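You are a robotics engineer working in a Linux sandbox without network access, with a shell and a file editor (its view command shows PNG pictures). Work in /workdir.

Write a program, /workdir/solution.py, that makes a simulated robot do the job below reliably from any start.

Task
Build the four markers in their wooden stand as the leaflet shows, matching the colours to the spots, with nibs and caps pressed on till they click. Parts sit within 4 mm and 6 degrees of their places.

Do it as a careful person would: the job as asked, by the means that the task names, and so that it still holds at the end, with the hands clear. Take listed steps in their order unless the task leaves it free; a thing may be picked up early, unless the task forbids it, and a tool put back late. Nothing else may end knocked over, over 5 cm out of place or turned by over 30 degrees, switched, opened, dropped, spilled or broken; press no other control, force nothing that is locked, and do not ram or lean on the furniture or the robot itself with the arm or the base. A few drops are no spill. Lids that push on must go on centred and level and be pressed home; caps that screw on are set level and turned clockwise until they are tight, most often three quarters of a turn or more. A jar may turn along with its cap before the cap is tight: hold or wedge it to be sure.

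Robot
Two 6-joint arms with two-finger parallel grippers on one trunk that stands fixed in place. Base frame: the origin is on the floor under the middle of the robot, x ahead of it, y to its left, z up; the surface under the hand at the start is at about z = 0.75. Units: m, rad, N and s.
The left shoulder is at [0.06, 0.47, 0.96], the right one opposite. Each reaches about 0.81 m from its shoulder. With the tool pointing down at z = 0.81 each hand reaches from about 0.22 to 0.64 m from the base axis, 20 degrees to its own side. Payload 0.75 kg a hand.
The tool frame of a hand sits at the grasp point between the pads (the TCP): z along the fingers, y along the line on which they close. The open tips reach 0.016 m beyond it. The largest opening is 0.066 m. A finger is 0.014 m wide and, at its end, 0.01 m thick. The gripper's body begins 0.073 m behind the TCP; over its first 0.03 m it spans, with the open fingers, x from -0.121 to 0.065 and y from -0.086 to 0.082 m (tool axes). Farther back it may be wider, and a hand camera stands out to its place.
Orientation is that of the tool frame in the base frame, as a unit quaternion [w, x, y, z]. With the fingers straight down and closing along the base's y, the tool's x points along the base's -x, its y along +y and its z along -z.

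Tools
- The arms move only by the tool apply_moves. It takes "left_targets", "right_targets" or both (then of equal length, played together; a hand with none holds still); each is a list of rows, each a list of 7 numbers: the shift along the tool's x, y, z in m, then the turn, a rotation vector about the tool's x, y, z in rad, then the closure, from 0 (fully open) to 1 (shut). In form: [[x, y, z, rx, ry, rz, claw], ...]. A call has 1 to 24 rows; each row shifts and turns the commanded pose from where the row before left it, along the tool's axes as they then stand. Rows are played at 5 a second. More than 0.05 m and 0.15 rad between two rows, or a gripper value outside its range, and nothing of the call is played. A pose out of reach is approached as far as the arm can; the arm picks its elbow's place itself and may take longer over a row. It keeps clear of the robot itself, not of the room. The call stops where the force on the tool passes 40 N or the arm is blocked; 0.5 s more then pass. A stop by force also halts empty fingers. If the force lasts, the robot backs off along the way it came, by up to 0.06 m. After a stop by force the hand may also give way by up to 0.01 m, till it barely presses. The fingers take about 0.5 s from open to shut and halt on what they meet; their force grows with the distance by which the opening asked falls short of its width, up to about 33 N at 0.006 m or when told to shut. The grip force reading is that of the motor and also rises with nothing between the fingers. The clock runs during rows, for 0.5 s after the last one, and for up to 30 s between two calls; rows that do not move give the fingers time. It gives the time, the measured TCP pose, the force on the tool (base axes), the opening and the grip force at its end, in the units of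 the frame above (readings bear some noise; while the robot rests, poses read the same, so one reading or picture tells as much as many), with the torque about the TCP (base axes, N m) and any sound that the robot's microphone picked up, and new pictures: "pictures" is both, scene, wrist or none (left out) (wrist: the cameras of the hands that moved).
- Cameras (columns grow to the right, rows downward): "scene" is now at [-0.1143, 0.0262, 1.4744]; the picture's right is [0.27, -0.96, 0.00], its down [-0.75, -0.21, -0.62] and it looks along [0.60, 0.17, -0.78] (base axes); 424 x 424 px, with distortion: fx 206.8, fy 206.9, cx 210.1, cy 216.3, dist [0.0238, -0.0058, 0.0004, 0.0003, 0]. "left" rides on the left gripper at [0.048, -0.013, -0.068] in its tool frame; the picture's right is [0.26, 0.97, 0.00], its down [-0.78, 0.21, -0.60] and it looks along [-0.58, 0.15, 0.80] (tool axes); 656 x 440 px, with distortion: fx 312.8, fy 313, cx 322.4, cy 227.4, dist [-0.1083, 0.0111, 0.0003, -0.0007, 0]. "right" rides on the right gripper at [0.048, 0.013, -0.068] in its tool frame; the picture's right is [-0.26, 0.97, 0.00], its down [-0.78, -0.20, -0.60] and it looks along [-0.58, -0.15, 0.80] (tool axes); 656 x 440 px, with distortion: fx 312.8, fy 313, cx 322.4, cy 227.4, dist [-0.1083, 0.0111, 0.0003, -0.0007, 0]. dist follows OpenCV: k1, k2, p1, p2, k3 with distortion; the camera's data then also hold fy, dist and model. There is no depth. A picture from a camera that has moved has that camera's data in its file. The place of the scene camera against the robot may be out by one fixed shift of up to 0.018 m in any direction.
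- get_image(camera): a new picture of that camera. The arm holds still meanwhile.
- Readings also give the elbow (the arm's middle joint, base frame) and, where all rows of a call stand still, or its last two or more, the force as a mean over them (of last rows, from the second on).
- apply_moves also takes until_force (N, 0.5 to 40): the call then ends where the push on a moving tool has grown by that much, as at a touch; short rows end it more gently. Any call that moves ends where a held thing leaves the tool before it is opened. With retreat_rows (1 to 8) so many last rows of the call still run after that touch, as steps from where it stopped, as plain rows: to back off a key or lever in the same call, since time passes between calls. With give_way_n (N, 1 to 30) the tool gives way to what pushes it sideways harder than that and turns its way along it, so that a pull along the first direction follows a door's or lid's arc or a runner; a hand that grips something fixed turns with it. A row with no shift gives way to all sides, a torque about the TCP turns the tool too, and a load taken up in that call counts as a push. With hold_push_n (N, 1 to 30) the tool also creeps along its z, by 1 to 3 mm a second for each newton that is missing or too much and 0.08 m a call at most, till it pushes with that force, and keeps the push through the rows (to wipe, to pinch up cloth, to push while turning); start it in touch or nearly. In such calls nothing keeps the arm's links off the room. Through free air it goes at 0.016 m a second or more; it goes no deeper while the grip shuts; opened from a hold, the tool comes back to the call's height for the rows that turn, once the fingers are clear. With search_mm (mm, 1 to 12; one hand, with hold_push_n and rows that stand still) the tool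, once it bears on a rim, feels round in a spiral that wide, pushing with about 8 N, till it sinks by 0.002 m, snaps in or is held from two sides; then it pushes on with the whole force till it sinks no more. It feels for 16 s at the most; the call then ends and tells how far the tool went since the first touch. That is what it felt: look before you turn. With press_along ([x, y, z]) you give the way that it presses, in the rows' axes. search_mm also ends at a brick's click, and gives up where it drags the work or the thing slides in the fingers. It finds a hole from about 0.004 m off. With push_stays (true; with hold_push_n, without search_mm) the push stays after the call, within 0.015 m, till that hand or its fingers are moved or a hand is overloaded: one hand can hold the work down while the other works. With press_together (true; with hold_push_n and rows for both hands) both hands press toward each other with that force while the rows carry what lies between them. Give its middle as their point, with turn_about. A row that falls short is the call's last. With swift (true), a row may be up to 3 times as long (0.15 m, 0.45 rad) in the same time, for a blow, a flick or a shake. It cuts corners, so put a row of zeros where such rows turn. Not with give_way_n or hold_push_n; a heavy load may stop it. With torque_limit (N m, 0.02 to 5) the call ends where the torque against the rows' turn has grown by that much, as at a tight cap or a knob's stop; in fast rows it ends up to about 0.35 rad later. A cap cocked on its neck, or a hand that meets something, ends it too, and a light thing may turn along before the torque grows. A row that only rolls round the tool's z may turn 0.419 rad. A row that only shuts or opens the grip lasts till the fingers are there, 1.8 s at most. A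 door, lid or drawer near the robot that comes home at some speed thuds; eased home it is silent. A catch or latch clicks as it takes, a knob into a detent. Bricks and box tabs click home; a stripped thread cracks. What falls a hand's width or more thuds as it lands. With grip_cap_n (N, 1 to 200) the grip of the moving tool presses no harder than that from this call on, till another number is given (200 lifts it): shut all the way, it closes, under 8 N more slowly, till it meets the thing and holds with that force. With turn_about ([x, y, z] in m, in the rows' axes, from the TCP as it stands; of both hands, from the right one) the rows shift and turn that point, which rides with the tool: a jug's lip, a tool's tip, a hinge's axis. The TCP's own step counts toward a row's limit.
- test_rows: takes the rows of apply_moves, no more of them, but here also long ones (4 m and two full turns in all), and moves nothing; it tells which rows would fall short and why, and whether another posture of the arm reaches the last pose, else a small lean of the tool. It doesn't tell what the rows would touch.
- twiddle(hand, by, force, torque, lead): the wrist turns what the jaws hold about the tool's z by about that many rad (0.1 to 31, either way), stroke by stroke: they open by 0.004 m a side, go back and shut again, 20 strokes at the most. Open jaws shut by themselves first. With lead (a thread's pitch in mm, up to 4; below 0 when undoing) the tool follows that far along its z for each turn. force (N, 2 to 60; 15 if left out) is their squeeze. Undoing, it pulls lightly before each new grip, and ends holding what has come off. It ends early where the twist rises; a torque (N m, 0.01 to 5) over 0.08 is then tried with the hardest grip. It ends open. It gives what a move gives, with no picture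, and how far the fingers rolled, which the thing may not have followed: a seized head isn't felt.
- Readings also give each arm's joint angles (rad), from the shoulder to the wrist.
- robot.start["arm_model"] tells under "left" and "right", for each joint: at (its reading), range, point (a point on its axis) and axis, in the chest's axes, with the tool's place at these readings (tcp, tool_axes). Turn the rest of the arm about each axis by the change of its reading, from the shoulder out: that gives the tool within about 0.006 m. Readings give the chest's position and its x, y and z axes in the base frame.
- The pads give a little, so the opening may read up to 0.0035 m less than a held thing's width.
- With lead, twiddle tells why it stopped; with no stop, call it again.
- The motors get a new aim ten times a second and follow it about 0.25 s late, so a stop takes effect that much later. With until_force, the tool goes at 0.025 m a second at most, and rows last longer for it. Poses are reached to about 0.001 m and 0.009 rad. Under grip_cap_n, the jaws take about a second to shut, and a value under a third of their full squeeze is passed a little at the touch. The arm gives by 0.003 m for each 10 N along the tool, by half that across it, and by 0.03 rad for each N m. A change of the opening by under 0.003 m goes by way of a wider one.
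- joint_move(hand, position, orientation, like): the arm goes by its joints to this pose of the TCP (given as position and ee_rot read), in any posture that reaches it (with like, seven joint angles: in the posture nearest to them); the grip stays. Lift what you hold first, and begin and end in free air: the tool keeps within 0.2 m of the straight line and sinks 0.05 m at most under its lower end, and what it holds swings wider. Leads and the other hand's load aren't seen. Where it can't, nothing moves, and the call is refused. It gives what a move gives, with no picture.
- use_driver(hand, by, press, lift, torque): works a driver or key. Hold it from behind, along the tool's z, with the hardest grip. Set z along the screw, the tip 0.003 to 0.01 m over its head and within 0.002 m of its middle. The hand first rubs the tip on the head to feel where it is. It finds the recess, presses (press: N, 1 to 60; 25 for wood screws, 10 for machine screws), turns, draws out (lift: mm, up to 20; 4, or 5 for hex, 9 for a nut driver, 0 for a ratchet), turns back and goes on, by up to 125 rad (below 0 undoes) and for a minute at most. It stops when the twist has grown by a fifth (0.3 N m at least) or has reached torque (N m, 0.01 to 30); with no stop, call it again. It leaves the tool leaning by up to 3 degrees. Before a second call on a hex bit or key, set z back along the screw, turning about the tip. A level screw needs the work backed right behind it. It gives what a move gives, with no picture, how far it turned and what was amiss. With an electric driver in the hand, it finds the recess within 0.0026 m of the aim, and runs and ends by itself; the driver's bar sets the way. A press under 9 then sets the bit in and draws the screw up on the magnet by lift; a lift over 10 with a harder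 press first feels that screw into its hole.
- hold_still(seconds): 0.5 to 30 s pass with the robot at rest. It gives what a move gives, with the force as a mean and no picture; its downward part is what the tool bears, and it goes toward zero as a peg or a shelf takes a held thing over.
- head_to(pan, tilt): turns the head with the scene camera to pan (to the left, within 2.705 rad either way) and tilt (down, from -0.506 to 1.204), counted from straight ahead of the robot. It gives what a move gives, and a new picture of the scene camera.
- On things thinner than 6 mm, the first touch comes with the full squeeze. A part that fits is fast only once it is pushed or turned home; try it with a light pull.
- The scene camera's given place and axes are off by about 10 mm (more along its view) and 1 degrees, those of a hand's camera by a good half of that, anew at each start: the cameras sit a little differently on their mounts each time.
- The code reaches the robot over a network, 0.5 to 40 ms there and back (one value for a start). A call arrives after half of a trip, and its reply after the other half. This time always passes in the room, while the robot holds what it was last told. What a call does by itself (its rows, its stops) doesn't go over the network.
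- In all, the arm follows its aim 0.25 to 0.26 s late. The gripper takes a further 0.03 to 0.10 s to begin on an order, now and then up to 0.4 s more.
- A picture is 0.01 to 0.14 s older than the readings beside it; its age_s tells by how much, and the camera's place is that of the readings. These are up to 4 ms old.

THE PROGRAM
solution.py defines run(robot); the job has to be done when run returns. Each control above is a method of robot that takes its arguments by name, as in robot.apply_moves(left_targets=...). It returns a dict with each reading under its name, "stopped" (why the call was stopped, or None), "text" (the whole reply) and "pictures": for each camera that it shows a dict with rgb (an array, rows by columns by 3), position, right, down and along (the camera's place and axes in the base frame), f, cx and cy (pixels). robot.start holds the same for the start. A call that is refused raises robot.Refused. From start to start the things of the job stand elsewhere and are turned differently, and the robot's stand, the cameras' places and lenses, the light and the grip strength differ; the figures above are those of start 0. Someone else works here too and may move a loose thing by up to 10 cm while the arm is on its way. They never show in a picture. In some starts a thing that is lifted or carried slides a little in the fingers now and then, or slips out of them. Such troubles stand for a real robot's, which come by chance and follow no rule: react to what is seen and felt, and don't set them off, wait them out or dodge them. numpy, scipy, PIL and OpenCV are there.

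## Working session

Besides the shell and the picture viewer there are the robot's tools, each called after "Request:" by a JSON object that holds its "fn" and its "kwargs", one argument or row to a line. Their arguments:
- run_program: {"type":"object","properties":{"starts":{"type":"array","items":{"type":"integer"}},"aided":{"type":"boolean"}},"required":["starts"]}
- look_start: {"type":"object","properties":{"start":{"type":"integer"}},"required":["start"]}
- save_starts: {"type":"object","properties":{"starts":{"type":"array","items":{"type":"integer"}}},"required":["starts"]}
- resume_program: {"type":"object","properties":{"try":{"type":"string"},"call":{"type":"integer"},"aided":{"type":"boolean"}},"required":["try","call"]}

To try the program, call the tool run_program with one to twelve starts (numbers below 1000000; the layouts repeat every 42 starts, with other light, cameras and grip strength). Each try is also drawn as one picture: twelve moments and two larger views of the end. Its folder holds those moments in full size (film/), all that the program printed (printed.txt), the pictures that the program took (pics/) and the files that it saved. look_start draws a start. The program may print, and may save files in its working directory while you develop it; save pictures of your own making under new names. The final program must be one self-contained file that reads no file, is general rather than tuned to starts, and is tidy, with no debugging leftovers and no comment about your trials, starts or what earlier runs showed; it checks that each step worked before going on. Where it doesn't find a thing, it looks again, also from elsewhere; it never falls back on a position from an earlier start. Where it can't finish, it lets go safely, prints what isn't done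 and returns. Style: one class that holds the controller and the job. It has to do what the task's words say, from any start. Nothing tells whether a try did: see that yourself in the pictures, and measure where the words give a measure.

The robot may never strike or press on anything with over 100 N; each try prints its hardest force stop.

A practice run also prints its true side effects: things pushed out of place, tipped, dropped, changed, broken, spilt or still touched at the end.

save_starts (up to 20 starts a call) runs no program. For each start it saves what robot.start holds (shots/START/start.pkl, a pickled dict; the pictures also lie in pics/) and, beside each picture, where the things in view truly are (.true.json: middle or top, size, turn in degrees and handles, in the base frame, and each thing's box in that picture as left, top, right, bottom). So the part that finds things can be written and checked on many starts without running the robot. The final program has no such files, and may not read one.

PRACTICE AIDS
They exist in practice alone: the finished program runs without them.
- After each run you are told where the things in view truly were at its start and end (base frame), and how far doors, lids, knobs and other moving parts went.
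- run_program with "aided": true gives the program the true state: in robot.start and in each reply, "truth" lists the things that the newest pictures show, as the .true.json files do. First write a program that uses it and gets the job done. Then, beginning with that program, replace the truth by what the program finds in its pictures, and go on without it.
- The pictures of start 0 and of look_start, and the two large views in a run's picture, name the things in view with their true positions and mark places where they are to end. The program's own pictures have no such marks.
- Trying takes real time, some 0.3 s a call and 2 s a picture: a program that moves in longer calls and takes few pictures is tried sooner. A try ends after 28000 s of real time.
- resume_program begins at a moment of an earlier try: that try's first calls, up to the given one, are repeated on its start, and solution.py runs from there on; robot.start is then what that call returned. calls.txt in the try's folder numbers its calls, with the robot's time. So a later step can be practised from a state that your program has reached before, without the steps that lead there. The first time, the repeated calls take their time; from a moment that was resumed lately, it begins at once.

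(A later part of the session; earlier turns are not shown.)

```bash
cd /workdir; cat src/a_head.py src/b_filter.py
```

```text
"""Builds the four markers of the kit in their wooden stand.

One Kalman filter holds the errors of both arms and their cameras and the pose of every thing of
the kit. It is fed by fitting the outlines of the things to the pictures of the hand cameras.
The arms are steered joint by joint, allowing for their sag and play.
"""
import math
from contextlib import suppress
from functools import cache
from itertools import islice, permutations, product
from types import SimpleNamespace

import cv2
import numpy as np
from numpy.linalg import inv, norm, solve
from scipy.spatial.distance import cdist
from scipy.spatial.transform import Rotation

MM, DEG = 1e-3, np.pi / 180
TABLE = 0.75
UP = np.array([0.0, 0.0, 1.0])


class Record(SimpleNamespace):
    """Named values; records are the same only if they are one and the same."""
    __eq__, __ne__, __hash__ = object.__eq__, object.__ne__, object.__hash__


# ---------------------------------------------------------------------------------- rigid motions


def turn(vector):
    """The rotation matrix of a rotation vector."""
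    angle = math.hypot(*vector)
    x, y, z = (float(part) / (angle or 1) for part in vector)
    s, c = math.sin(angle), math.cos(angle)
    k = 1 - c
    return np.array([[c + k * x * x, k * x * y - s * z, k * x * z + s * y],
                     [k * x * y + s * z, c + k * y * y, k * y * z - s * x],
                     [k * x * z - s * y, k * y * z + s * x, c + k * z * z]])


def pose(position=(0, 0, 0), axes=np.eye(3)):
    T = np.zeros((4, 4))
    T[:3, :3], T[:3, 3], T[3, 3] = axes, position, 1
    return T


def motion(step):
    """The pose made by a shift and a rotation vector."""
    return pose(step[:3], turn(step[3:]))


def step_between(A, B):
    """Shift and rotation vector from pose A to pose B, in the axes of A."""
    T = inv(A) @ B
    return np.r_[T[:3, 3], Rotation.from_matrix(T[:3, :3]).as_rotvec()]


def shifted(A, B):
    """Whether two poses differ by more than a plan allows for."""
    step = step_between(A, B)
    return norm(step[:3]) > 8 * MM or norm(step[3:]) > 7 * DEG


def upright(position=(0, 0, 0), yaw=0.0):
    return pose(position, turn(UP * yaw))


def raised(T, height):
    return pose(UP * height) @ T


def yaw_of(T):
    return np.arctan2(T[1, 0] - T[0, 1], T[0, 0] + T[1, 1])


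def apply(T, points):
    """Points in the base of one pose, or of each of a stack of poses."""
    moved = np.asarray(points) @ np.swapaxes(T[..., :3, :3], -1, -2)
    return moved + (T[:3, 3] if T.ndim == 2 else T[..., None, :3, 3])


def adjoint(T):
    R = T[:3, :3]
    return np.block([[R, np.cross(T[:3, 3], R.T).T], [np.zeros((3, 3)), R]])


def tool_axes(yaw, tilt):
    """Fingers down, swung forward by tilt with the camera below them, then turned by yaw."""
    return turn(UP * yaw) @ turn([0, np.pi - tilt, 0])


def ramp(x, zero, one):
    return np.clip((x - zero) / (one - zero), 0, 1)


# --------------------------------------------------------------------------------------- the arms

SHOULDER = {"left": np.array([0.06, 0.47, 0.96]), "right": np.array([0.06, -0.47, 0.96])}
PARKED = {side: pose([0.3, 0.56 * sign, 1.06], tool_axes(0.3 * sign, 0.2)) for side, sign in (("left", 1), ("right", -1))}
JOINT_SIGNS = {"left": np.array([-1, 1, 1, -1, 1, -1]), "right": np.ones(6)}
CAMERA_MOUNT = {"left": [0.0474, -0.0127, -0.0682, -0.5438, -0.4179, 1.2641],
                "right": [0.0474, 0.0127, -0.0682, -0.4481, -0.5825, 1.7593]}
JOINT_RANGE = np.array([[-3.05, -1.81, 0.035, -3.05, -1.83, -3.05],
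                        [3.05, 1.22, 3.1, 3.05, 2.19, 3.05]])
JOINT_AXES = np.eye(3)[[2, 1, 1, 2, 1, 2]]
JOINT_LEVERS = np.array([0.81, 0.81, 0.5, 0.2, 0.2, 0])
UPPER_ARM, FOREARM, HAND = np.array([0.06, 0, 0.3]), 0.3, 0.1997
FULL_OPENING, ARM_BERTH, LEAST_BEND, WRIST_BEND = 66 * MM, 25 * MM, 0.35, 0.25
DRIFT = np.array([1.2, 1.2, 1.5, 2, 2, 2]) * 1e-3


def chain(side, q):
    """The tool's pose, each joint's axis and a point on it, and the weight's lever about it."""
    R, place, axes, points = np.eye(3), SHOULDER[side], [], []
    for axis, angle, link in zip(JOINT_AXES, q, (0 * UP, UPPER_ARM, FOREARM * UP, 0 * UP, 0 * UP, HAND * UP)):
        R = R @ turn(axis * angle)
        axes.append(R @ axis)
        points.append(place)
        place = place + R @ link
    axes, points = np.array(axes), np.array(points)
    masses = ((1.2, points[2], 2), (1.0, points[3], 3), (0.9, place - 0.1 * R[:, 2] - 0.01 * R[:, 0], 6))
    levers = sum(kg * (at - points) * (np.arange(6) < joints)[:, None] for kg, at, joints in masses)
    load = levers[:, 0] * axes[:, 1] - levers[:, 1] * axes[:, 0]
    return Record(T=pose(place, R), axes=axes, points=points, load=load)


def joints_for(side, T, near=np.zeros(6)):
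    """The joint angles for tool poses, in the wrist posture closest to near; NaN out of reach."""
    x, y, z = np.moveaxis(T[..., :3, 3] - HAND * T[..., :3, 2] - SHOULDER[side], -1, 0)
    upper, kink = norm(UPPER_ARM), np.arctan2(UPPER_ARM[0], UPPER_ARM[2])
    cosine = (x * x + y * y + z * z - upper ** 2 - FOREARM ** 2) / (2 * upper * FOREARM)
    elbow, waist = np.arccos(np.where(abs(cosine) < 1, cosine, np.nan)), np.arctan2(y, x)
    lean = np.arctan2(np.hypot(x, y), z) - np.arctan2(FOREARM * np.sin(elbow), upper + FOREARM * cosine)
    sin, cos, sin0, cos0 = np.sin(lean + elbow), np.cos(lean + elbow), np.sin(waist), np.cos(waist)
    forearm = np.stack([cos * cos0, cos * sin0, -sin, -sin0, cos0, 0 * sin, sin * cos0, sin * sin0, cos], -1)
    M = np.moveaxis(forearm.reshape(*T.shape[:-2], 3, 3) @ T[..., :3, :3], (-2, -1), (0, 1))
    one, other = (np.stack([waist, lean - kink, elbow + kink, np.arctan2(s * M[1, 2], s * M[0, 2]),
                            s * np.arccos(np.clip(M[2, 2], -1, 1)), np.arctan2(s * M[2, 1], -s * M[2, 0])], -1)
                  for s in (1, -1))
    return np.where((norm(one - near, axis=-1) <= norm(other - near, axis=-1))[..., None], one, other)


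def joints_along(side, start, end, near=np.zeros(6)):
    """The joint angles at end, after a straight shift from start that keeps the tool's axes."""
    for T in np.linspace(start, end, 6):
        near = joints_for(side, T, near)
    return near


def route(start, end):
    """Joint waypoints, none far from the last. The forearm rolls only while the wrist is bent."""
    def bent(q, sign):
        return np.r_[q[:4], sign * max(sign * q[4], WRIST_BEND), q[5]]

    last = np.copysign(1, end[4])
    first = last if abs(start[4]) < WRIST_BEND else np.sign(start[4])
    stops = [start, bent(start, first), bent(end, last), end]
    if first != last:
        middle = start + (end - start) * start[4] / (start[4] - end[4])
        stops[2:2] = [bent(middle, first), bent(middle, last)]
    return [q for a, b in zip(stops, stops[1:]) if abs(b - a).max() > 1e-6
            for q in np.linspace(a, b, 2 + int(abs(b - a).max() / 1.1))[1:]] or [end]


def gap_to_body(points):
    """Distances to the robot's deck and to the feet of its shoulders."""
    x, y, z = np.moveaxis(points, -1, 0)
    shoulder = np.hypot(x - SHOULDER["left"][0], abs(y) - SHOULDER["left"][1])
    return np.minimum(*(np.hypot(beside.clip(0), above.clip(0))
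                        for beside, above in ((x - 0.19, z - 0.84), (shoulder - 0.125, z - 0.9))))


def joint_lag(load, heading):
    """How far each joint comes to rest beyond its command: sag by weight, less friction."""
    sag = np.array([0, 1.5, 0, 0, -1, 0]) + np.array([0, 22, 8, 100, 75, 0]) * load
    friction = np.array([2.7, 7.5, 5.5, 4, 4, 5.5]) + np.array([0, 12, 3.5, 25, 25, 0]) * abs(load)
    return (sag - heading * friction) * 1e-3


# ----------------------------------------------------------------------------------------- shapes

ORANGE, PURPLE, GREEN, BLUE, VIVID, WOOD, DARK, WHITE, OWN, SHADE = range(10)
COLOUR_NAMES = ("orange", "purple", "green", "blue")
AROUND = np.array([[np.cos(a), np.sin(a)] for a in (np.arange(32) + 0.5) * np.pi / 16])


def ring(z, half_x, half_y=None, corner=None):
    """A rounded rectangle at height z, or a circle."""
    half_y, corner = half_y or half_x, corner or half_x
    outline = np.sign(AROUND) * [half_x - corner, half_y - corner] + 1.002 * corner * AROUND
    return np.c_[outline, np.full(len(AROUND), z)]


def edge_samples(start, end, normals, colours):
    """Rows of point, direction, the normals and colours of the faces on both sides, and length."""
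    length = norm(end - start)
    count = int(np.ceil(length / (3 * MM)))
    return [[*(start + (k + 0.5) / count * (end - start)), *(end - start) / length,
             *normals[0], *normals[1], *colours, length / count] for k in range(count)]


def loft(*levels):
    """A shape through outlines in mm, each given with the colour of the faces above it."""
    V = np.array([outline for outline, _ in levels], float) * MM
    colours = [levels[0][1]] + [colour for _, colour in levels]
    before = np.roll(V, 1, axis=1)
    sides = np.cross((V - before)[1:] + (V - before)[:-1], np.diff(V + before, axis=0))
    sides /= norm(sides, axis=2, keepdims=True)
    flat = np.tile(UP, (1, V.shape[1], 1))
    N = np.concatenate([-flat, sides, flat])
    edges, solids = [], []
    for k, outline in enumerate(V):
        tall = k + 1 < len(V) and V[k + 1, 0, 2] - outline[0, 2] > 1.5 * MM
        for j, corner in enumerate(outline):
            edges += edge_samples(before[k, j], corner, N[k:k + 2, j], colours[k:k + 2])
            if tall:
                edges += edge_samples(V[k + 1, j], corner, N[k + 1, [j, (j + 1) % len(outline)]],
                                      2 * [colours[k + 1]])
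        if tall:
            walls = np.c_[sides[k], np.sum(sides[k] * outline, 1)][::1 if len(outline) < 8 else 2]
            solids.append(np.vstack([walls, [*UP, V[k + 1, 0, 2]], [*-UP, -outline[0, 2]]]))
    low, high = V.min((0, 1)), V.max((0, 1))
    return Record(edges=np.array(edges), solids=solids, middle=(low + high) / 2, radius=norm(high - low) / 2)


def wooden_block(half_x, half_y, height):
    """Its sides merge with their shadow, so only the outline of its top is fitted."""
    return loft((ring(0, half_x, half_y, 3.3), SHADE), (ring(height - 0.4, half_x, half_y, 3.3), WOOD),
                (ring(height, half_x - 0.4, half_y - 0.4, 2.9), WOOD))


def stand_shape():
    shape = wooden_block(110, 37.5, 36)
    square = np.array([[1, 1, 0], [1, -1, 0], [-1, -1, 0], [-1, 1, 0]]) * 10.5 * MM
    for places, rim, colours in ((SPOTS, ring(0.1, 8.95) * MM, (WOOD, VIVID)), (HOLES, square, (SHADE, WOOD))):
        for place, (start, end) in product(places, zip(np.roll(rim, 1, axis=0), rim)):
            shape.edges = np.vstack([shape.edges, edge_samples(place + start, place + end, (UP, UP), colours)])
    return shape


def finger_shape(sign):
    """A finger with its tip on y = 0; only the flanks near the tip are exact enough to be fitted."""
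    levels = []
    for z, back, front, inner, outer in FINGER_SECTIONS:
        corners = np.array([[front, inner, z], [front, outer, z], [back, outer, z], [back, inner, z]])
        levels.append(((corners * [1, sign, 1])[::sign], DARK))
    shape = loft(*levels)
    shape.edges = shape.edges[shape.edges[:, 2] > -18 * MM]
    return shape


def palm_shape():
    return loft((ring(-260, 38, 38, 10), DARK), (ring(-140, 38, 38, 10), DARK),
                (ring(-140, 95, 87, 60) - [27, 0, 0], DARK), (ring(-73, 95, 87, 60) - [27, 0, 0], DARK))


FINGER_SECTIONS = ((-68, -28, 30, 4, 26), (-48, -26, 32, 4.5, 26), (-34, -20, 17.5, 4.7, 23),
                   (-19, -14.0, 14.0, 3.25, 16.3), (15, -2.0, 7.9, 0, 1.5))
SPOTS = np.array([[x, -21.5, 36] for x in (-81, -27, 27, 81)]) * MM
HOLES = np.array([[x, 8, 36] for x in (-81, -27, 27, 81)]) * MM
RACK_TOP, TRAY_FLOOR = 24.7 * MM, 15 * MM
RACK_COLUMNS = np.array([-75, -25, 25, 75]) * MM
RACK_ROWS = {"cap": (-60 * MM, 20 * MM), "nib": (0, 20 * MM), "cartridge": (60 * MM, 5 * MM)}
SHAPES = {
    "stand": stand_shape(),
    "rack": wooden_block(79.8, 94.8, RACK_TOP / MM),
    "leaflet": loft((ring(0, 2, 213, 1), WHITE), (ring(312, 2, 213, 1), WHITE)),
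    "barrel": loft((ring(0, 9.4, 9.4, 3.1), OWN), (ring(0.5, 9.9, 9.9, 3.6), OWN),
                   (ring(51.8, 9.9, 9.9, 3.6), WHITE), (ring(66, 9.9, 9.9, 3.6), OWN),
                   (ring(79.8, 9.9, 9.9, 3.6), OWN), (ring(79.8, 7.35), OWN), (ring(87, 7.35), OWN),
                   (ring(88, 6.35), OWN)),
    "cartridge": loft((ring(0, 3), OWN), (ring(1.9, 4.9), OWN), (ring(92.1, 4.9), OWN), (ring(94, 3), OWN)),
    "nib": loft((ring(0, 10.05), DARK), (ring(25.7, 10.05), DARK), (ring(25.7, 6.3), DARK), (ring(36, 6.3), DARK),
                (ring(44.2, 2.9), WHITE), (ring(49, 2.5), WHITE), (ring(54, 0.6), WHITE)),
    "cap": loft((ring(0, 9.9), OWN), (ring(36, 9.9), OWN), (ring(38, 7.9), OWN)),
}

LENGTH = {"barrel": 88 * MM, "cartridge": 94 * MM, "nib": 54 * MM, "cap": 38 * MM}
RADIUS = {"barrel": 10 * MM, "cartridge": 5 * MM, "nib": 10 * MM, "cap": 10 * MM}
COLOUR_BAND = {"barrel": 52 * MM, "cartridge": 94 * MM, "nib": 36 * MM, "cap": 38 * MM}


def probes(kind):
    """Points of a thing with the colour that they should show (weight > 0) or should not."""
    if kind == "stand":
        rows = [(*spot, VIVID, 4) for spot in SPOTS]
        rows += [(x * MM, y * MM, 36 * MM, WOOD, 1) for x in (-102, -54, 0, 54, 102) for y in (-25, 0, 25)]
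        rows += [(x * MM, y * MM, 0, WOOD, -1) for x, y in product((-130, 0, 130), (-60, 0, 60)) if x or y]
    elif kind == "leaflet":
        rows = [(0, y * MM, z * MM, WHITE, 1) for y in range(-200, 201, 40) for z in (14, 24)]
        rows += [(0, y * MM, z * MM, WHITE, -1) for y in range(-200, 201, 40) for z in (-4, -14)]
        rows += [(0, sign * y * MM, z * MM, WHITE, weight) for sign in (-1, 1) for z in (20, 60)
                 for y, weight in ((180, 1), (205, 1), (222, -1), (245, -1))]
    elif kind == "rack":
        rows = [(RACK_ROWS[part][0], y, z * MM, colour, 3) for y in RACK_COLUMNS for part, z, colour in
                (("cap", 48, VIVID), ("nib", 42, DARK), ("cartridge", 65, VIVID))]
        rows += [(x * MM, y * MM, 25 * MM, WOOD, 1) for x in (-70, -30, 30) for y in (-50, 0, 50)]
    else:
        band, wide = COLOUR_BAND[kind], RADIUS[kind] + 7 * MM
        rows = [(0, 0, z, OWN, 2) for z in np.linspace(0.12, 0.88, 5) * band]
        rows += [(x, 0, z, OWN, -1) for x in (-wide, wide) for z in (0.2 * band, 0.8 * band)]
        rows += {"barrel": [(0, 0, 59 * MM, WHITE, 2), (0, 0, 75 * MM, OWN, 2)],
                 "nib": [(0, 0, 48 * MM, WHITE, 2)]}.get(kind, [])
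    return np.array(rows)


def laid(kind, middle, yaw):
    """The pose of a part that lies with its middle at a point."""
    return upright(middle, yaw) @ motion([0, 0, 0, np.pi / 2, 0, 0]) @ pose(-LENGTH[kind] / 2 * UP)


def top_of(part):
    return max(apply(part.T, [0 * UP, LENGTH[part.kind] * UP])[:, 2]) + RADIUS[part.kind] * (abs(part.T[2, 2]) < 0.5)


def name_of(thing):
    return f"{COLOUR_NAMES[thing.colour]} {thing.kind}" if thing.colour < VIVID else thing.kind
< truncated lines 320-431 >
...  reach = (walls[:, 3] - 0.4 * MM - walls[:, :3] @ start) / rate
            enter = np.where(rate < 0, reach, 0).max(1, initial=0)
            covered[close] |= enter < np.where(rate > 0, reach, 1).min(1, initial=1)
    return covered


def visible_edges(view, eye, thing, things):
    """The outline of a thing as the camera at pose eye should see it."""
    E, seen = thing.shape.edges, inv(eye) @ thing.T
    sight = inv(seen)[:3, 3] - E[:, :3]
    sight /= norm(sight, axis=1, keepdims=True)
    first, second = np.sum(sight * E[:, 6:9], 1), np.sum(sight * E[:, 9:12], 1)
    rim = (first > 0) != (second > 0)
    border = (first > 0.1) & (second > 0.1) & (E[:, 12] != E[:, 13])
    flipped = np.where(rim, second > 0, np.isin(E[:, 13], (OWN, VIVID)) | np.isin(E[:, 12], (WHITE, SHADE)))
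    colours = np.where(flipped, E[:, 13], E[:, 12]).astype(int)
    keep = np.flatnonzero((rim | border) & (colours != SHADE))
    points = apply(seen, E[keep, :3])
    keep = keep[(points[:, 2] > 0.5 * norm(points[:, :2], axis=1)) & in_picture(view, project(view, points))]
    keep = keep[~hidden(eye[:3, 3], apply(thing.T, E[keep, :3]), things)]
    E, flipped, colours = E[keep], flipped[keep], colours[keep]
    pixels = project(view, apply(seen, E[:, :3]))
    tangents = (project(view, apply(seen, E[:, :3] + 1e-4 * E[:, 3:6])) - pixels) * 1e4
    scale = norm(tangents, axis=1) + 1e-9
    return Record(points=E[:, :3], pixels=pixels, length=scale * E[:, 14],
                  normals=tangents[:, ::-1] * [1, -1] * (np.where(flipped, -1, 1) / scale)[:, None],
                  colours=np.where(colours == OWN, thing.colour, colours))


def group_edges(view, eye, group, things):
    """The outlines of several things as one, in the axes of the first."""
    members = [visible_edges(view, eye, thing, things) for thing in group]
    for edges, thing in zip(members, group):
        edges.points = apply(inv(group[0].T) @ thing.T, edges.points)
    return Record(**{key: np.concatenate([vars(edges)[key] for edges in members]) for key in vars(members[0])})


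def find_edges(view, edges, reach):
    """Adds, for each outline point, the four best steps of colour across it within reach pixels."""
    offsets = np.arange(-reach - 3, reach + 3.1, 0.5)
    across = edges.pixels[:, None] + offsets[:, None] * edges.normals[:, None]
    along = (edges.normals[:, ::-1] * [1, -1])[:, None]
    profile = sum(sample(view.image, across + k * along) for k in (-1, 0, 1)) / 3
    slope = norm(profile[:, 2:] - profile[:, :-2], axis=2)
    fit = np.zeros(across.shape[:2])
    for colour in set(edges.colours):
        fit[edges.colours == colour] = sample(view.maps[colour], across[edges.colours == colour])
    before, peak, after = slope[:, 4:-6], slope[:, 5:-5], slope[:, 6:-4]
    bright = profile.max(2) + 0.01
    alike = np.where(edges.colours[:, None] == WOOD, ramp(bright[:, 10:-2] / bright[:, 2:-10], 0.75, 0.92), 1)
    score = (((peak >= before) & (peak > after)) * peak ** 2 / (peak ** 2 + 0.04 ** 2)
             * (0.03 + 0.97 * fit[:, 2:-10]) * (1 - 0.85 * fit[:, 10:-2] * alike))
    where = offsets[6:-6] + np.clip(0.25 * (before - after) / np.minimum(before - 2 * peak + after, -1e-9), -1, 1)
    best = np.argsort(-score, axis=1)[:, :4]
    edges.found, edges.score = np.take_along_axis(where, best, 1), np.take_along_axis(score, best, 1)


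def edge_errors(view, seen, edges, blur):
    """Distance to the found edges, its weight, and its change with a step of the thing."""
    points = apply(seen, edges.points)
    pixels = project(view, points)
    gain = np.stack([np.sum((project(view, points + 1e-5 * axis) - pixels) * edges.normals, 1) * 1e5
                     for axis in seen[:3, :3].T], 1)
    errors = edges.found - np.sum((pixels - edges.pixels) * edges.normals, 1)[:, None]
    weights = edges.score * np.exp(-0.5 * (errors / blur) ** 2)
    total = weights.sum(1)
    return (np.sum(weights * errors, 1) / (total + 1e-9), total / (total + 0.1),
            np.c_[gain, np.cross(edges.points, gain)])


GOOD_FIT, SURE_FIT = 0.5, 0.62


def spread(shift, tilt, lift=None, spin=None):
    """Standard deviations of a pose, from mm and degrees."""
    return np.r_[np.array([shift, shift, shift if lift is None else lift]) * MM,
                 np.array([tilt, tilt, tilt if spin is None else spin]) * DEG]


# How exactly parts sit in their seats.
IN_RACK, IN_STAND, ON_BARREL = spread(0.4, 0.6, 0.1, 0), spread(0.4, 0.15, 0.3, 1), spread(0.2, 0.1, 0.4, 0)

# Ways to hold a part: tilt of the fingers against its axis in degrees, then height on the part and
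# distance beyond the TCP in mm.
GRIPS = {
    "barrel": [*product((60, 70, 80, 90), (46, 58, 69), [8]), *product((20, 35, 50), [69], [2])],
    "cartridge": [*product((15, 25, 35, 45, 55), (70, 84), [2]), *product((60, 75, 90), [66], [13])],
    "nib": [*product((15, 25, 35, 45, 55), [23], [2]), *product((60, 75), [17], [8])],
    "cap": [*product((15, 25, 35, 45, 55), [25], [2]), *product((60, 75), [22], [8])],
}
DROPS = {"barrel": (0, 8, 16), "cartridge": (18, 28, 42), "nib": (0,), "cap": (0,)}
PRESSED = ("nib", "cap")
LIFT = {"barrel": 45 * MM, "cartridge": 30 * MM, "nib": 25 * MM, "cap": 25 * MM}
# Heights in mm of each part's lower end: in a finished marker, where it meets a tight fit on its way
# there, and where it first meets anything.
SEATS = {"barrel": (8, 36, 36), "cartridge": (8, 88, 88), "nib": (80, 88, 102), "cap": (105.7, 134, 134)}
NO_PLAN = Record(merit=-np.inf)


def best_of(plans):
    return max([NO_PLAN, *plans], key=lambda plan: plan.merit)


class Setback(Exception):
    """A step that did not work out."""


class MarkerBuilder:
    def __init__(self, robot):
        self.robot, self.reply, self.clicks = robot, robot.start, 0
        self.setbacks = Setback, robot.Refused
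        self.forget()

    def forget(self):
        """Starts with no knowledge but the last readings."""
        self.state, self.covariance = np.zeros(0), np.zeros((0, 0))
        self.frames, self.parts, self.calibrated, self.caution = [], [], False, 1
        self.mat = self.stand = self.rack = self.tray = self.leaflet = self.hole_colours = None
        self.arms = [self.add_arm(side) for side in SHOULDER]
        self.read(self.reply)
        for arm in self.arms:
            arm.command = self.command_for(arm, arm.q)

    # ---------------------------------------------------------------------------------- the filter

    def add_slots(self, deviations):
        slots = len(self.state) + np.arange(len(deviations))
        self.state = np.pad(self.state, (0, len(slots)))
        self.covariance = np.pad(self.covariance, (0, len(slots)))
        self.covariance[slots, slots] = np.square(deviations)
        return slots

    def add_frame(self, kind, parent, base, deviations, shape=None, colour=VIVID):
        frame = Record(kind=kind, parent=parent, base=base, slots=self.add_slots(deviations), T=None,
                       shape=shape, colour=colour, lost=False, seen=None)
        self.frames.append(frame)
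        return frame

    def add_arm(self, side):
        arm = Record(kind="arm", side=side, parent=None, shape=None, held=None, T=None, q=np.zeros(6),
                     command=None, heading=np.zeros(6), trim=np.zeros((2, 6)), opening=FULL_OPENING,
                     offsets=self.add_slots([0.02, 0.015, 0.015, 0.04, 0.04, 0.06]),
                     flex=self.add_slots([0, 0.006, 0.012, 0.05, 0.05, 0]), drift=self.add_slots(DRIFT))
        self.frames.append(arm)
        arm.camera = self.add_frame("camera", arm, motion(CAMERA_MOUNT[side]), spread(3.6, 0.3, 6, 0.4))
        arm.fingers = [self.add_frame("finger", arm, pose(), spread(0.15, 0.1), finger_shape(sign), DARK)
                       for sign in (1, -1)]
        arm.palm = self.add_frame("palm", arm, pose(), np.zeros(6), palm_shape())
        return arm

    def joint_error(self, arm, load):
        """True joint angles less their readings."""
        return self.state[arm.offsets] + self.state[arm.flex] * load + self.state[arm.drift]

    def refresh(self):
        """Works out every frame's pose T in the base frame."""
        def locate(frame):
            if frame.T is None:
                step = self.state[frame.slots]
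                frame.T = frame.base @ motion(step) if step.any() else frame.base.copy()
                if frame.parent:
                    frame.T = locate(frame.parent) @ frame.T
            return frame.T

        for frame in self.frames:
            frame.T = None
        for arm in self.arms:
            arm.chain = chain(arm.side, arm.q + self.joint_error(arm, arm.load))
            arm.T = arm.chain.T
        for frame in self.frames:
            locate(frame)

    def sensitivity(self, frame):
        """The twist of a frame, about the base's origin, for each entry of the state."""
        if frame is None:
            return np.zeros((6, len(self.state)))
        J = self.sensitivity(frame.parent)
        if frame.kind == "arm":
            screws = np.c_[np.cross(frame.chain.points, frame.chain.axes), frame.chain.axes].T
            J[:, frame.offsets], J[:, frame.drift], J[:, frame.flex] = screws, screws, screws * frame.load
        else:
            J[:, frame.slots] = adjoint(frame.T)
        return J

    def relative_sensitivity(self, frame, other):
        return adjoint(inv(frame.T)) @ (self.sensitivity(frame) - self.sensitivity(other))

    def absorb(self, H, information):
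        """Shrinks the covariance by a measurement that the state has already followed."""
        PH = self.covariance @ H.T
        self.covariance -= PH @ solve(np.eye(len(H)) + information @ H @ PH, information) @ PH.T
        self.covariance = (self.covariance + self.covariance.T) / 2
        for frame in self.frames:
            if frame.kind != "arm":
                frame.base = frame.base @ motion(self.state[frame.slots])
                self.state[frame.slots] = 0

    def loosen(self, thing, deviations, about=None):
        """Allows for a thing having moved, along and about its own axes or those of a given pose."""
        M = deviations * (np.eye(6) if about is None else adjoint(inv(thing.T) @ about))
        self.covariance[np.ix_(thing.slots, thing.slots)] += M @ M.T

    def put(self, thing, parent, base, deviations):
        """Forgets where a thing was and sets it anew on a parent frame; deviations in the base's axes."""
        thing.parent, thing.base, thing.lost = parent, base, False
        self.covariance[thing.slots, :] = self.covariance[:, thing.slots] = 0
        self.refresh()
        self.loosen(thing, deviations, pose(thing.T[:3, 3]))

    def read(self, reply):
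        """Takes in the readings; the errors that no model explains fade as a joint travels."""
        self.reply = reply
        self.clicks += any(word in str(reply.get("heard")) for word in ("snap", "click"))
        for arm in self.arms:
            q = np.delete(reply[arm.side + "_joint angles"], 2) * JOINT_SIGNS[arm.side]
            kept = np.exp(-abs(q - arm.q) / 0.3 - 0.1 * (abs(q - arm.q) > 1e-3))
            self.state[arm.drift] *= kept
            self.covariance[arm.drift, :] *= kept[:, None]
            self.covariance[:, arm.drift] *= kept
            self.covariance[arm.drift, arm.drift] += (1 - kept ** 2) * DRIFT ** 2
            arm.q, arm.load, arm.width = q, chain(arm.side, q).load, reply[arm.side + "_width"]
            for finger, sign in zip(arm.fingers, (1, -1)):
                finger.base[1, 3] += sign * (arm.width - getattr(finger, "width", 0)) / 2
                finger.width = arm.width
        self.refresh()

    # -------------------------------------------------------------------------------------- seeing

    def solids(self):
        return [frame for frame in self.frames if frame.shape and not frame.lost]

    def doubt(self, thing, camera):
        """The standard deviation, across the line of sight, of where a camera expects a thing."""
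        H, sight = self.relative_sensitivity(thing, camera)[:3], (inv(thing.T) @ camera.T)[:3, 3]
        H = np.cross(sight / norm(sight), H.T).T
        return np.sqrt(np.linalg.eigvalsh(H @ self.covariance @ H.T)[-1])

    def match(self, view, thing, least=GOOD_FIT, guess=None):
        """Fits a thing's outline to a picture, from a guessed pose if given, and keeps a good fit.

        Returns the share of the outline that was found, or None if too little of it is in view.
        """
        camera, before = view.camera, self.state.copy()
        screens = [solid for solid in self.solids() if solid is not camera.parent.palm]
        blur, share = None, None
        if guess is not None:
            H = self.relative_sensitivity(thing, camera)
            PH = self.covariance @ H.T
            self.state = before + PH @ solve(H @ PH + np.diag(spread(1, 1) ** 2), step_between(thing.T, guess))
            self.refresh()
            blur = 20
        while blur is None or blur > 0.8:
            # While the search is wide, the parts that a thing bears help to hold it on course.
            borne = [part for part in self.parts if part.parent is thing and (blur or 0) > 5]
            edges = group_edges(view, camera.T, [thing, *borne], screens)
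            if edges.length.sum() < 40:
                share = None
                break
            H = self.relative_sensitivity(thing, camera)
            PH = self.covariance @ H.T
            S = H @ PH
            if blur is None:
                edges.found = edges.score = np.zeros((len(edges.points), 1))
                J = edge_errors(view, inv(camera.T) @ thing.T, edges, 1)[2]
                blur = np.clip(3 * np.sqrt(np.percentile(np.sum(J @ S * J, 1), 98)), 3, 26)
                continue
            blur = max(blur / 2, 0.8)
            find_edges(view, edges, int(2.5 * blur) + 2)
            for _ in range(3):
                error, weight, J = edge_errors(view, inv(camera.T) @ thing.T, edges, blur)
                share = np.average(weight, weights=edges.length)
                weight = weight * np.minimum(edges.length / 6, 1) / blur ** 2
                # The outline may look wider or narrower as a whole, and no model is exact.
                common = J.T @ weight / (weight.sum() + 1 / 0.25 ** 2)
                A = J.T @ (J * weight[:, None]) - np.outer(common, J.T @ weight)
                b = J.T @ (weight * error) - common * (weight @ error)
                damping = inv(np.eye(6) + A * spread(0.1, 0.05) ** 2)
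                A, b = damping @ A, damping @ b
                dual = solve(np.eye(6) + A @ S, b + A @ H @ (self.state - before))
                self.state = before + PH @ dual
                self.refresh()
        if share is not None and dual @ S @ dual > 30:
            share = 0.0
        if share is not None and share >= least:
            self.absorb(H, A)
        else:
            self.state = before
            self.refresh()
        return share
```

```bash
cd /workdir; sed -n 318,432p src/a_head.py
```

```text
def name_of(thing):
    return f"{COLOUR_NAMES[thing.colour]} {thing.kind}" if thing.colour < VIVID else thing.kind


def make_seat(parent, base, hole=None, gate=0, entry=0, drops=(0,)):
    """A place for a part. Over it lie: a tight fit at gate, a first touch at entry, heights to let go."""
    return Record(parent=parent, base=base, hole=hole, gate=gate, entry=entry, drops=drops)


def seat_pose(seat):
    return seat.parent.T @ seat.base if seat.parent else seat.base


def part_balls(kind):
    radius = RADIUS[kind]
    return np.array([(0, 0, z, radius) for z in np.linspace(radius, LENGTH[kind] - radius, 7)])


@cache
def gripper_balls(side, opening):
    """Balls (x, y, z, radius) in the tool's frame that cover the hand."""
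    sections, balls = np.array(FINGER_SECTIONS, float), []
    for z in (11, 5, -2, -10, -19, -30, -42, -55):
        back, front, inner, outer = (np.interp(z, sections[:, 0], sections[:, k]) for k in range(1, 5))
        radius = max(5, (outer - inner) / 2)
        balls += [(x, sign * (opening / MM / 2 + inner + radius), z, radius)
                  for x in (back + radius, (back + front) / 2, front - radius) for sign in (1, -1)]
    camera_y = -14 if side == "left" else 14
    balls += [(52, camera_y, -76, 16), (32, camera_y, -84, 10)]
    balls += [(x, y, -93, 20) for x in (-8, 8) for y in range(-66, 67, 22)]
    balls += [(x, y, -116, 19) for x in (-104, -86) for y in (-8, 8)] + [(-55, 0, -118, 18)]
    balls += [(0, 0, z, 36) for z in (-130, -165, -200)]
    return np.array(balls) * MM


# --------------------------------------------------------------------------------------- pictures


def make_view(picture):
    """A picture with its lens and, for each pixel, how well it fits each colour."""
    image = cv2.GaussianBlur(picture["rgb"].astype(np.float32) / 255, (0, 0), 0.6)
    hue, sat, val = cv2.split(cv2.cvtColor(image, cv2.COLOR_RGB2HSV))

    def near(centre, width):
        return ramp(abs((hue - centre + 180) % 360 - 180), width + 8, width) * ramp(val, 0.08, 0.16)

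    # The mat is a paler blue than the blue parts. Bright light washes all colours out, and glossy
    # sides take on the mat's hue.
    bluish = (near(208, 16) > 0.5) & (sat > 0.08) & (val > 0.45)
    mat = np.median(sat[bluish]) if bluish.sum() > 8000 else 0.25
    rich = sat + 0.08 * ramp(val, 0.9, 1)
    shaded = 0.4 * near(270, 65) * ramp(val, 0.5, 0.4)
    sheen = 0.7 * near(140, 35) * ramp(sat, 0.14, 0.22) * ramp(val, 0.72, 0.64)
    redder = np.clip(27 + 5 * ramp(val, 0.98, 1) - hue, -9, 6) / 60
    maps = [near(20, 13) * ramp(rich + redder, 0.45, 0.55),
            np.maximum(near(297, 36) * ramp(rich, 0.2, 0.3), shaded),
            np.maximum(near(96, 24) * ramp(rich, 0.3, 0.42), sheen),
            np.maximum(near(219, 14) * ramp(sat, mat + 0.08, mat + 0.18), shaded)]
    maps += [np.max(maps, 0), near(40, 20) * ramp(rich, 0.08, 0.16) * ramp(sat, 0.65, 0.55),
             ramp(val, 0.62, 0.45) * ramp(sat * val, 0.18, 0.11), ramp(sat, 0.35, 0.18) * ramp(val, 0.35, 0.5)]
    lens = np.array([[picture["f"], 0, picture["cx"]], [0, picture["fy"], picture["cy"]], [0, 0, 1]])
    return Record(image=image, maps=np.array(maps, np.float32), lens=lens, dist=np.array(picture["dist"], float))


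def project(view, points):
    """Pixels of points given in the camera's axes."""
    x, y = np.moveaxis(points[..., :2] / np.maximum(points[..., 2:], MM), -1, 0)
    r2 = np.minimum(x * x + y * y, 3.5)
    k1, k2, p1, p2, k3 = view.dist
    gain = 1 + r2 * (k1 + r2 * (k2 + r2 * k3))
    bent = np.stack([x * gain + 2 * p1 * x * y + p2 * (r2 + 2 * x * x),
                     y * gain + 2 * p2 * x * y + p1 * (r2 + 2 * y * y)], -1)
    return bent * np.diag(view.lens)[:2] + view.lens[:2, 2]


def in_picture(view, pixels):
    return np.all((pixels > 4) & (pixels < np.array(view.image.shape[1::-1]) - 5), axis=-1)


def on_level(view, eye, pixels, z):
    """Where the rays of the pixels from the camera pose eye meet the height z."""
    flat = cv2.undistortPoints(np.array(pixels, float).reshape(-1, 1, 2), view.lens, view.dist)[:, 0]
    rays = np.c_[flat, np.ones(len(flat))] @ eye[:3, :3].T
    return eye[:3, 3] + rays * ((z - eye[2, 3]) / np.minimum(rays[:, 2:], -0.01))


def sample(image, pixels):
    return cv2.remap(image, pixels.astype(np.float32), None, cv2.INTER_LINEAR, borderMode=cv2.BORDER_REPLICATE)


def blobs(view, colour):
    """The pixels of each patch of a colour."""
    _, labels, stats, _ = cv2.connectedComponentsWithStats((view.maps[colour] > 0.5).astype(np.uint8))
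    patches = []
    for label, (x, y, width, height, area) in enumerate(stats):
        if label and area >= 15:
            patches.append(np.argwhere(labels[y:y + height, x:x + width] == label)[:, ::-1] + [x, y])
    return patches


def hidden(eye, points, things):
    """Which points the things hide from the place eye."""
    covered = np.zeros(len(points), bool)
    rays = points - eye
    for thing in things:
        middle = apply(thing.T, thing.shape.middle) - eye
        along = np.clip(rays @ middle / np.sum(rays * rays, 1), 0, 1)
        close = np.flatnonzero(~covered & (norm(along[:, None] * rays - middle, axis=1) < thing.shape.radius))
        if not len(close):
            continue
        start, ways = (eye - thing.T[:3, 3]) @ thing.T[:3, :3], rays[close] @ thing.T[:3, :3]
        for walls in thing.shape.solids:
            rate = ways @ walls[:, :3].T + 1e-12
            reach = (walls[:, 3] - 0.4 * MM - walls[:, :3] @ start) / rate
            enter = np.where(rate < 0, reach, 0).max(1, initial=0)
```

```bash
cd /workdir; cat src/c_see.py
```

```text
    def picture(self, arm):
        view = make_view(self.robot.get_image(camera=arm.side)["pictures"][arm.side])
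        view.camera = arm.camera
        return view

    def unsettle(self, thing, shift, angle):
        """Allows for a slide and a turn on the table, or between the pads, by mm and degrees."""
        if thing.parent in self.arms:
            self.loosen(thing, np.array([shift * MM, 0, shift * MM, 0, angle * DEG, 0]), thing.parent.T)
        else:
            self.loosen(thing, spread(shift, 0, 0, angle), pose(thing.T[:3, 3]))

    def rematch(self, view, thing, least):
        """Like match, for a thing that may have slid a little or swung round between the pads."""
        covariance, guess = self.covariance.copy(), None
        if thing.parent in self.arms:
            self.unsettle(thing, 6, 25)
            guess = max((thing.parent.T @ motion([0, 0, 0, 0, angle * DEG, 0]) @ thing.base
                         for angle in range(-45, 46, 15)), key=lambda T: self.match(view, thing, np.inf, T) or 0)
        else:
            self.unsettle(thing, 8, 8)
        if (self.match(view, thing, least, guess) or 0) >= least:
            return True
        self.covariance = covariance
        return False

    def follow(self, view, thing):
        """Corrects a thing by a picture. True if it is seen, False if it is not there, else None."""
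        if norm(thing.T[:3, 3] - view.camera.T[:3, 3]) > 0.48 or self.doubt(thing, view.camera) > 7 * MM:
            return None
        enough = SURE_FIT if thing.parent in self.arms else GOOD_FIT
        share = self.match(view, thing, enough)
        if share is None or share >= enough:
            return share and True
        loose = thing is not self.rack and thing.parent in (None, *self.arms)
        if loose and self.rematch(view, thing, max(GOOD_FIT + 0.05, share + 0.15)):
            return True
        if share >= GOOD_FIT:
            return bool(self.match(view, thing))
        return False if share < 0.3 else None

    def look(self, arm):
        """Takes a picture and corrects all that it shows. Each thing's seen tells the outcome."""
        view = self.picture(arm)
        for block in (self.rack, self.stand):
            block.seen = None if block.lost else self.follow(view, block)
            if block.lost or block.seen is False or self.doubt(block, arm.camera) > 7 * MM:
                block.seen = self.find(view, block) or block.seen
        for part in self.parts:
            part.seen = None if part.lost else self.follow(view, part)
            if part.seen is False and part.parent is None and self.calibrated:
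                part.seen = self.find(view, part)
        view.eye = arm.camera.T
        return view

    def colour_at(self, view, points, colours):
        """How well the places show the colours; not a number where they cannot be seen."""
        local = apply(inv(view.camera.T), points)
        pixels = project(view, local)
        shown = in_picture(view, pixels) & (local[..., 2] > 0)
        shown[shown] = ~hidden(view.camera.T[:3, 3], points[shown], view.camera.parent.fingers)
        columns, rows = np.moveaxis(np.where(shown[..., None], pixels + 0.5, 0).astype(int), -1, 0)
        return np.where(shown, view.maps[colours, rows, columns], np.nan)

    def block_guesses(self, view, marks):
        """Poses of a block that put two of its marks on two coloured patches."""
        patches = [on_level(view, view.camera.T, patch, TABLE + marks[0, 2])
                   for colour in range(4) for patch in blobs(view, colour)]
        centres = [patch.mean(0) for patch in patches if np.ptp(patch, axis=0).max() < 0.06]
        for (a, b), (m, n) in product(permutations(centres, 2), zip(marks, marks[1:])):
            if abs(norm(b - a) / norm(n - m) - 1) < 0.13:
                T = upright(yaw=np.arctan2(*(b - a)[1::-1]) - np.arctan2(*(n - m)[1::-1]))
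                yield pose((a + b) / 2 - apply(T, (m + n) / 2), T[:3, :3])

    def part_guesses(self, view, part):
        """Poses of a part, lying or standing, on each patch of its colour."""
        middle, floor = COLOUR_BAND[part.kind] / 2, TABLE + TRAY_FLOOR / (2 if self.calibrated else 1)
        others = [other for other in self.parts if other is not part and not other.lost
                  and other.colour == part.colour]
        for patch in blobs(view, part.colour):
            centre = on_level(view, view.camera.T, patch, floor + RADIUS[part.kind]).mean(0)
            if hidden(view.camera.T[:3, 3], centre[None], others)[0]:
                continue
            for yaw in np.arange(36) * 10 * DEG:
                yield upright(centre, yaw) @ motion([0, 0, 0, np.pi / 2, 0, 0]) @ pose(-middle * UP)
            facing = np.arctan2(*(centre - view.camera.T[:3, 3])[1::-1]) + 90 * DEG
            for height, yaw in product(np.linspace(0.3, 1, 8) * LENGTH[part.kind], np.array([-30, 0, 30]) * DEG):
                yield upright(on_level(view, view.camera.T, patch, TABLE + height).mean(0) - height * UP, facing + yaw)

    def find(self, view, thing):
        """Searches a whole picture for a thing. It stays as it was if it is not found."""
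        if thing.kind == "stand":
            guesses = self.block_guesses(view, SPOTS)
        elif thing.kind == "rack":
            guesses = self.block_guesses(view, np.array([[RACK_ROWS["cap"][0], y, 45 * MM] for y in RACK_COLUMNS]))
        else:
            guesses = self.part_guesses(view, thing)
        guesses = np.array([T for T in guesses if self.within_kit(T[:3, 3])]).reshape(-1, 4, 4)
        sights = view.camera.T[:3, 3] - guesses[:, :3, 3]
        guesses = guesses[sights[:, 2] > 0.9 * norm(sights[:, :2], axis=1)]
        marks = probes(thing.kind)
        colours = np.where(marks[:, 3] == OWN, thing.colour, marks[:, 3]).astype(int)
        if thing is self.stand and self.hole_colours:
            colours[:4] = self.hole_colours
        fits = self.colour_at(view, apply(guesses, marks[:, :3]), colours)
        scores = np.nansum((2 * fits - 1) * marks[:, 4], 1) / abs(marks[:, 4]).sum()
        shown = np.isfinite(fits[:, marks[:, 4] > 0]).mean(1) > 0.9
        likely = [k for k in np.argsort(-scores) if scores[k] > 0.5 and shown[k]][:4]
        kept = thing.parent, thing.base, thing.lost, self.covariance.copy()

        def attempt(k, anew, keep):
            if anew:
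                lying = spread(80, 12, 15, 20) if self.calibrated else spread(80, 1, 0.7, 20)
                deviations = lying if guesses[k][2, 2] < 0.5 else spread(80, 0.05, 0.2, 20)
                self.put(thing, None, guesses[k], deviations)
            least = 0.83 - 0.3 * scores[k]
            return (self.match(view, thing, least if keep else np.inf, guesses[k]) or 0) - least

        ways = [] if thing.lost or thing in self.parts else [False]
        for anew in ways + [True] * (not ways or thing is self.stand):
            if likely and attempt(max(likely, key=lambda k: attempt(k, anew, False)), anew, True) >= 0:
                return True
        thing.parent, thing.base, thing.lost, self.covariance = kept
        self.refresh()
        return False

    def find_mat(self, picture):
        """The corners of the kit's pale blue mat, roughly, from the head's picture."""
        view = make_view(picture)
        bright = view.image.max(2) > 0.5
        red, green, blue = cv2.split(view.image / np.median(view.image[bright], 0))
        bluish = cv2.morphologyEx((bright & (red < 0.88 * blue) & (green < blue) & (red < green)).astype(np.uint8),
                                  cv2.MORPH_OPEN, np.ones((3, 3)))
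        eye = pose(picture["position"], np.c_[picture["right"], picture["down"], picture["along"]])
        points = on_level(view, eye, np.argwhere(bluish)[:, ::-1], TABLE)[:, :2] if bluish.any() else np.zeros((0, 2))
        points = points[(points[:, 0] > 0.1) & (norm(points, axis=1) < 1)]
        return np.percentile(points, [2, 98], axis=0) if len(points) > 500 else None

    def within_kit(self, point):
        """Other kits lie to both sides, and the leaflet shows pictures of this one."""
        near_mat = np.all((point[:2] > self.mat[0] - 0.12) & (point[:2] < self.mat[1] + 0.06))
        return near_mat and (self.leaflet is None or apply(inv(self.leaflet.T), point)[0] < 0)

    def find_leaflet(self, views):
        """The leaflet leans behind the kit: a white board whose foot borders on mat or wood."""
        marks, best = probes("leaflet"), np.array([self.rack.T[0, 3] + 0.15, self.stand.T[1, 3], 0])
        for view in views:
            hsv = cv2.cvtColor(view.image, cv2.COLOR_RGB2HSV)
            view.paper = (1 - 2 * ramp(hsv[..., 1], 0.08, 0.16)) * (hsv[..., 2] > 0.35)
        for step, counts in (([12 * MM, 30 * MM, 3 * DEG], (9, 7, 4)), ([3 * MM, 8 * MM, 0.8 * DEG], (4, 4, 4))):
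            places = best + np.array(list(product(*(range(-n, n + 1) for n in counts)))) * step
            poses = np.array([upright([x, y, TABLE], yaw) for x, y, yaw in places]) @ motion([0, 0, 0, 0, 0.53, 0])
            points, score = apply(poses, marks[:, :3]), 0
            for view in views:
                pixels = project(view, apply(inv(view.eye), points))
                score += (sample(view.paper, pixels) * in_picture(view, pixels)) @ marks[:, 4]
            best = places[np.argmax(score)]
        self.leaflet = self.add_frame("leaflet", None, poses[np.argmax(score)], np.zeros(6), SHAPES["leaflet"])
        self.refresh()

    def read_colours(self, view, places):
        """Which of the four colours each of four places shows, or None if that is not clear."""
        fits = np.array([self.colour_at(view, places, colour) for colour in range(4)])
        order = max(permutations(range(4)), key=lambda order: np.nansum(fits[order, range(4)]))
        return order if np.sum(fits[order, range(4)] > 0.4) >= 3 else None
```

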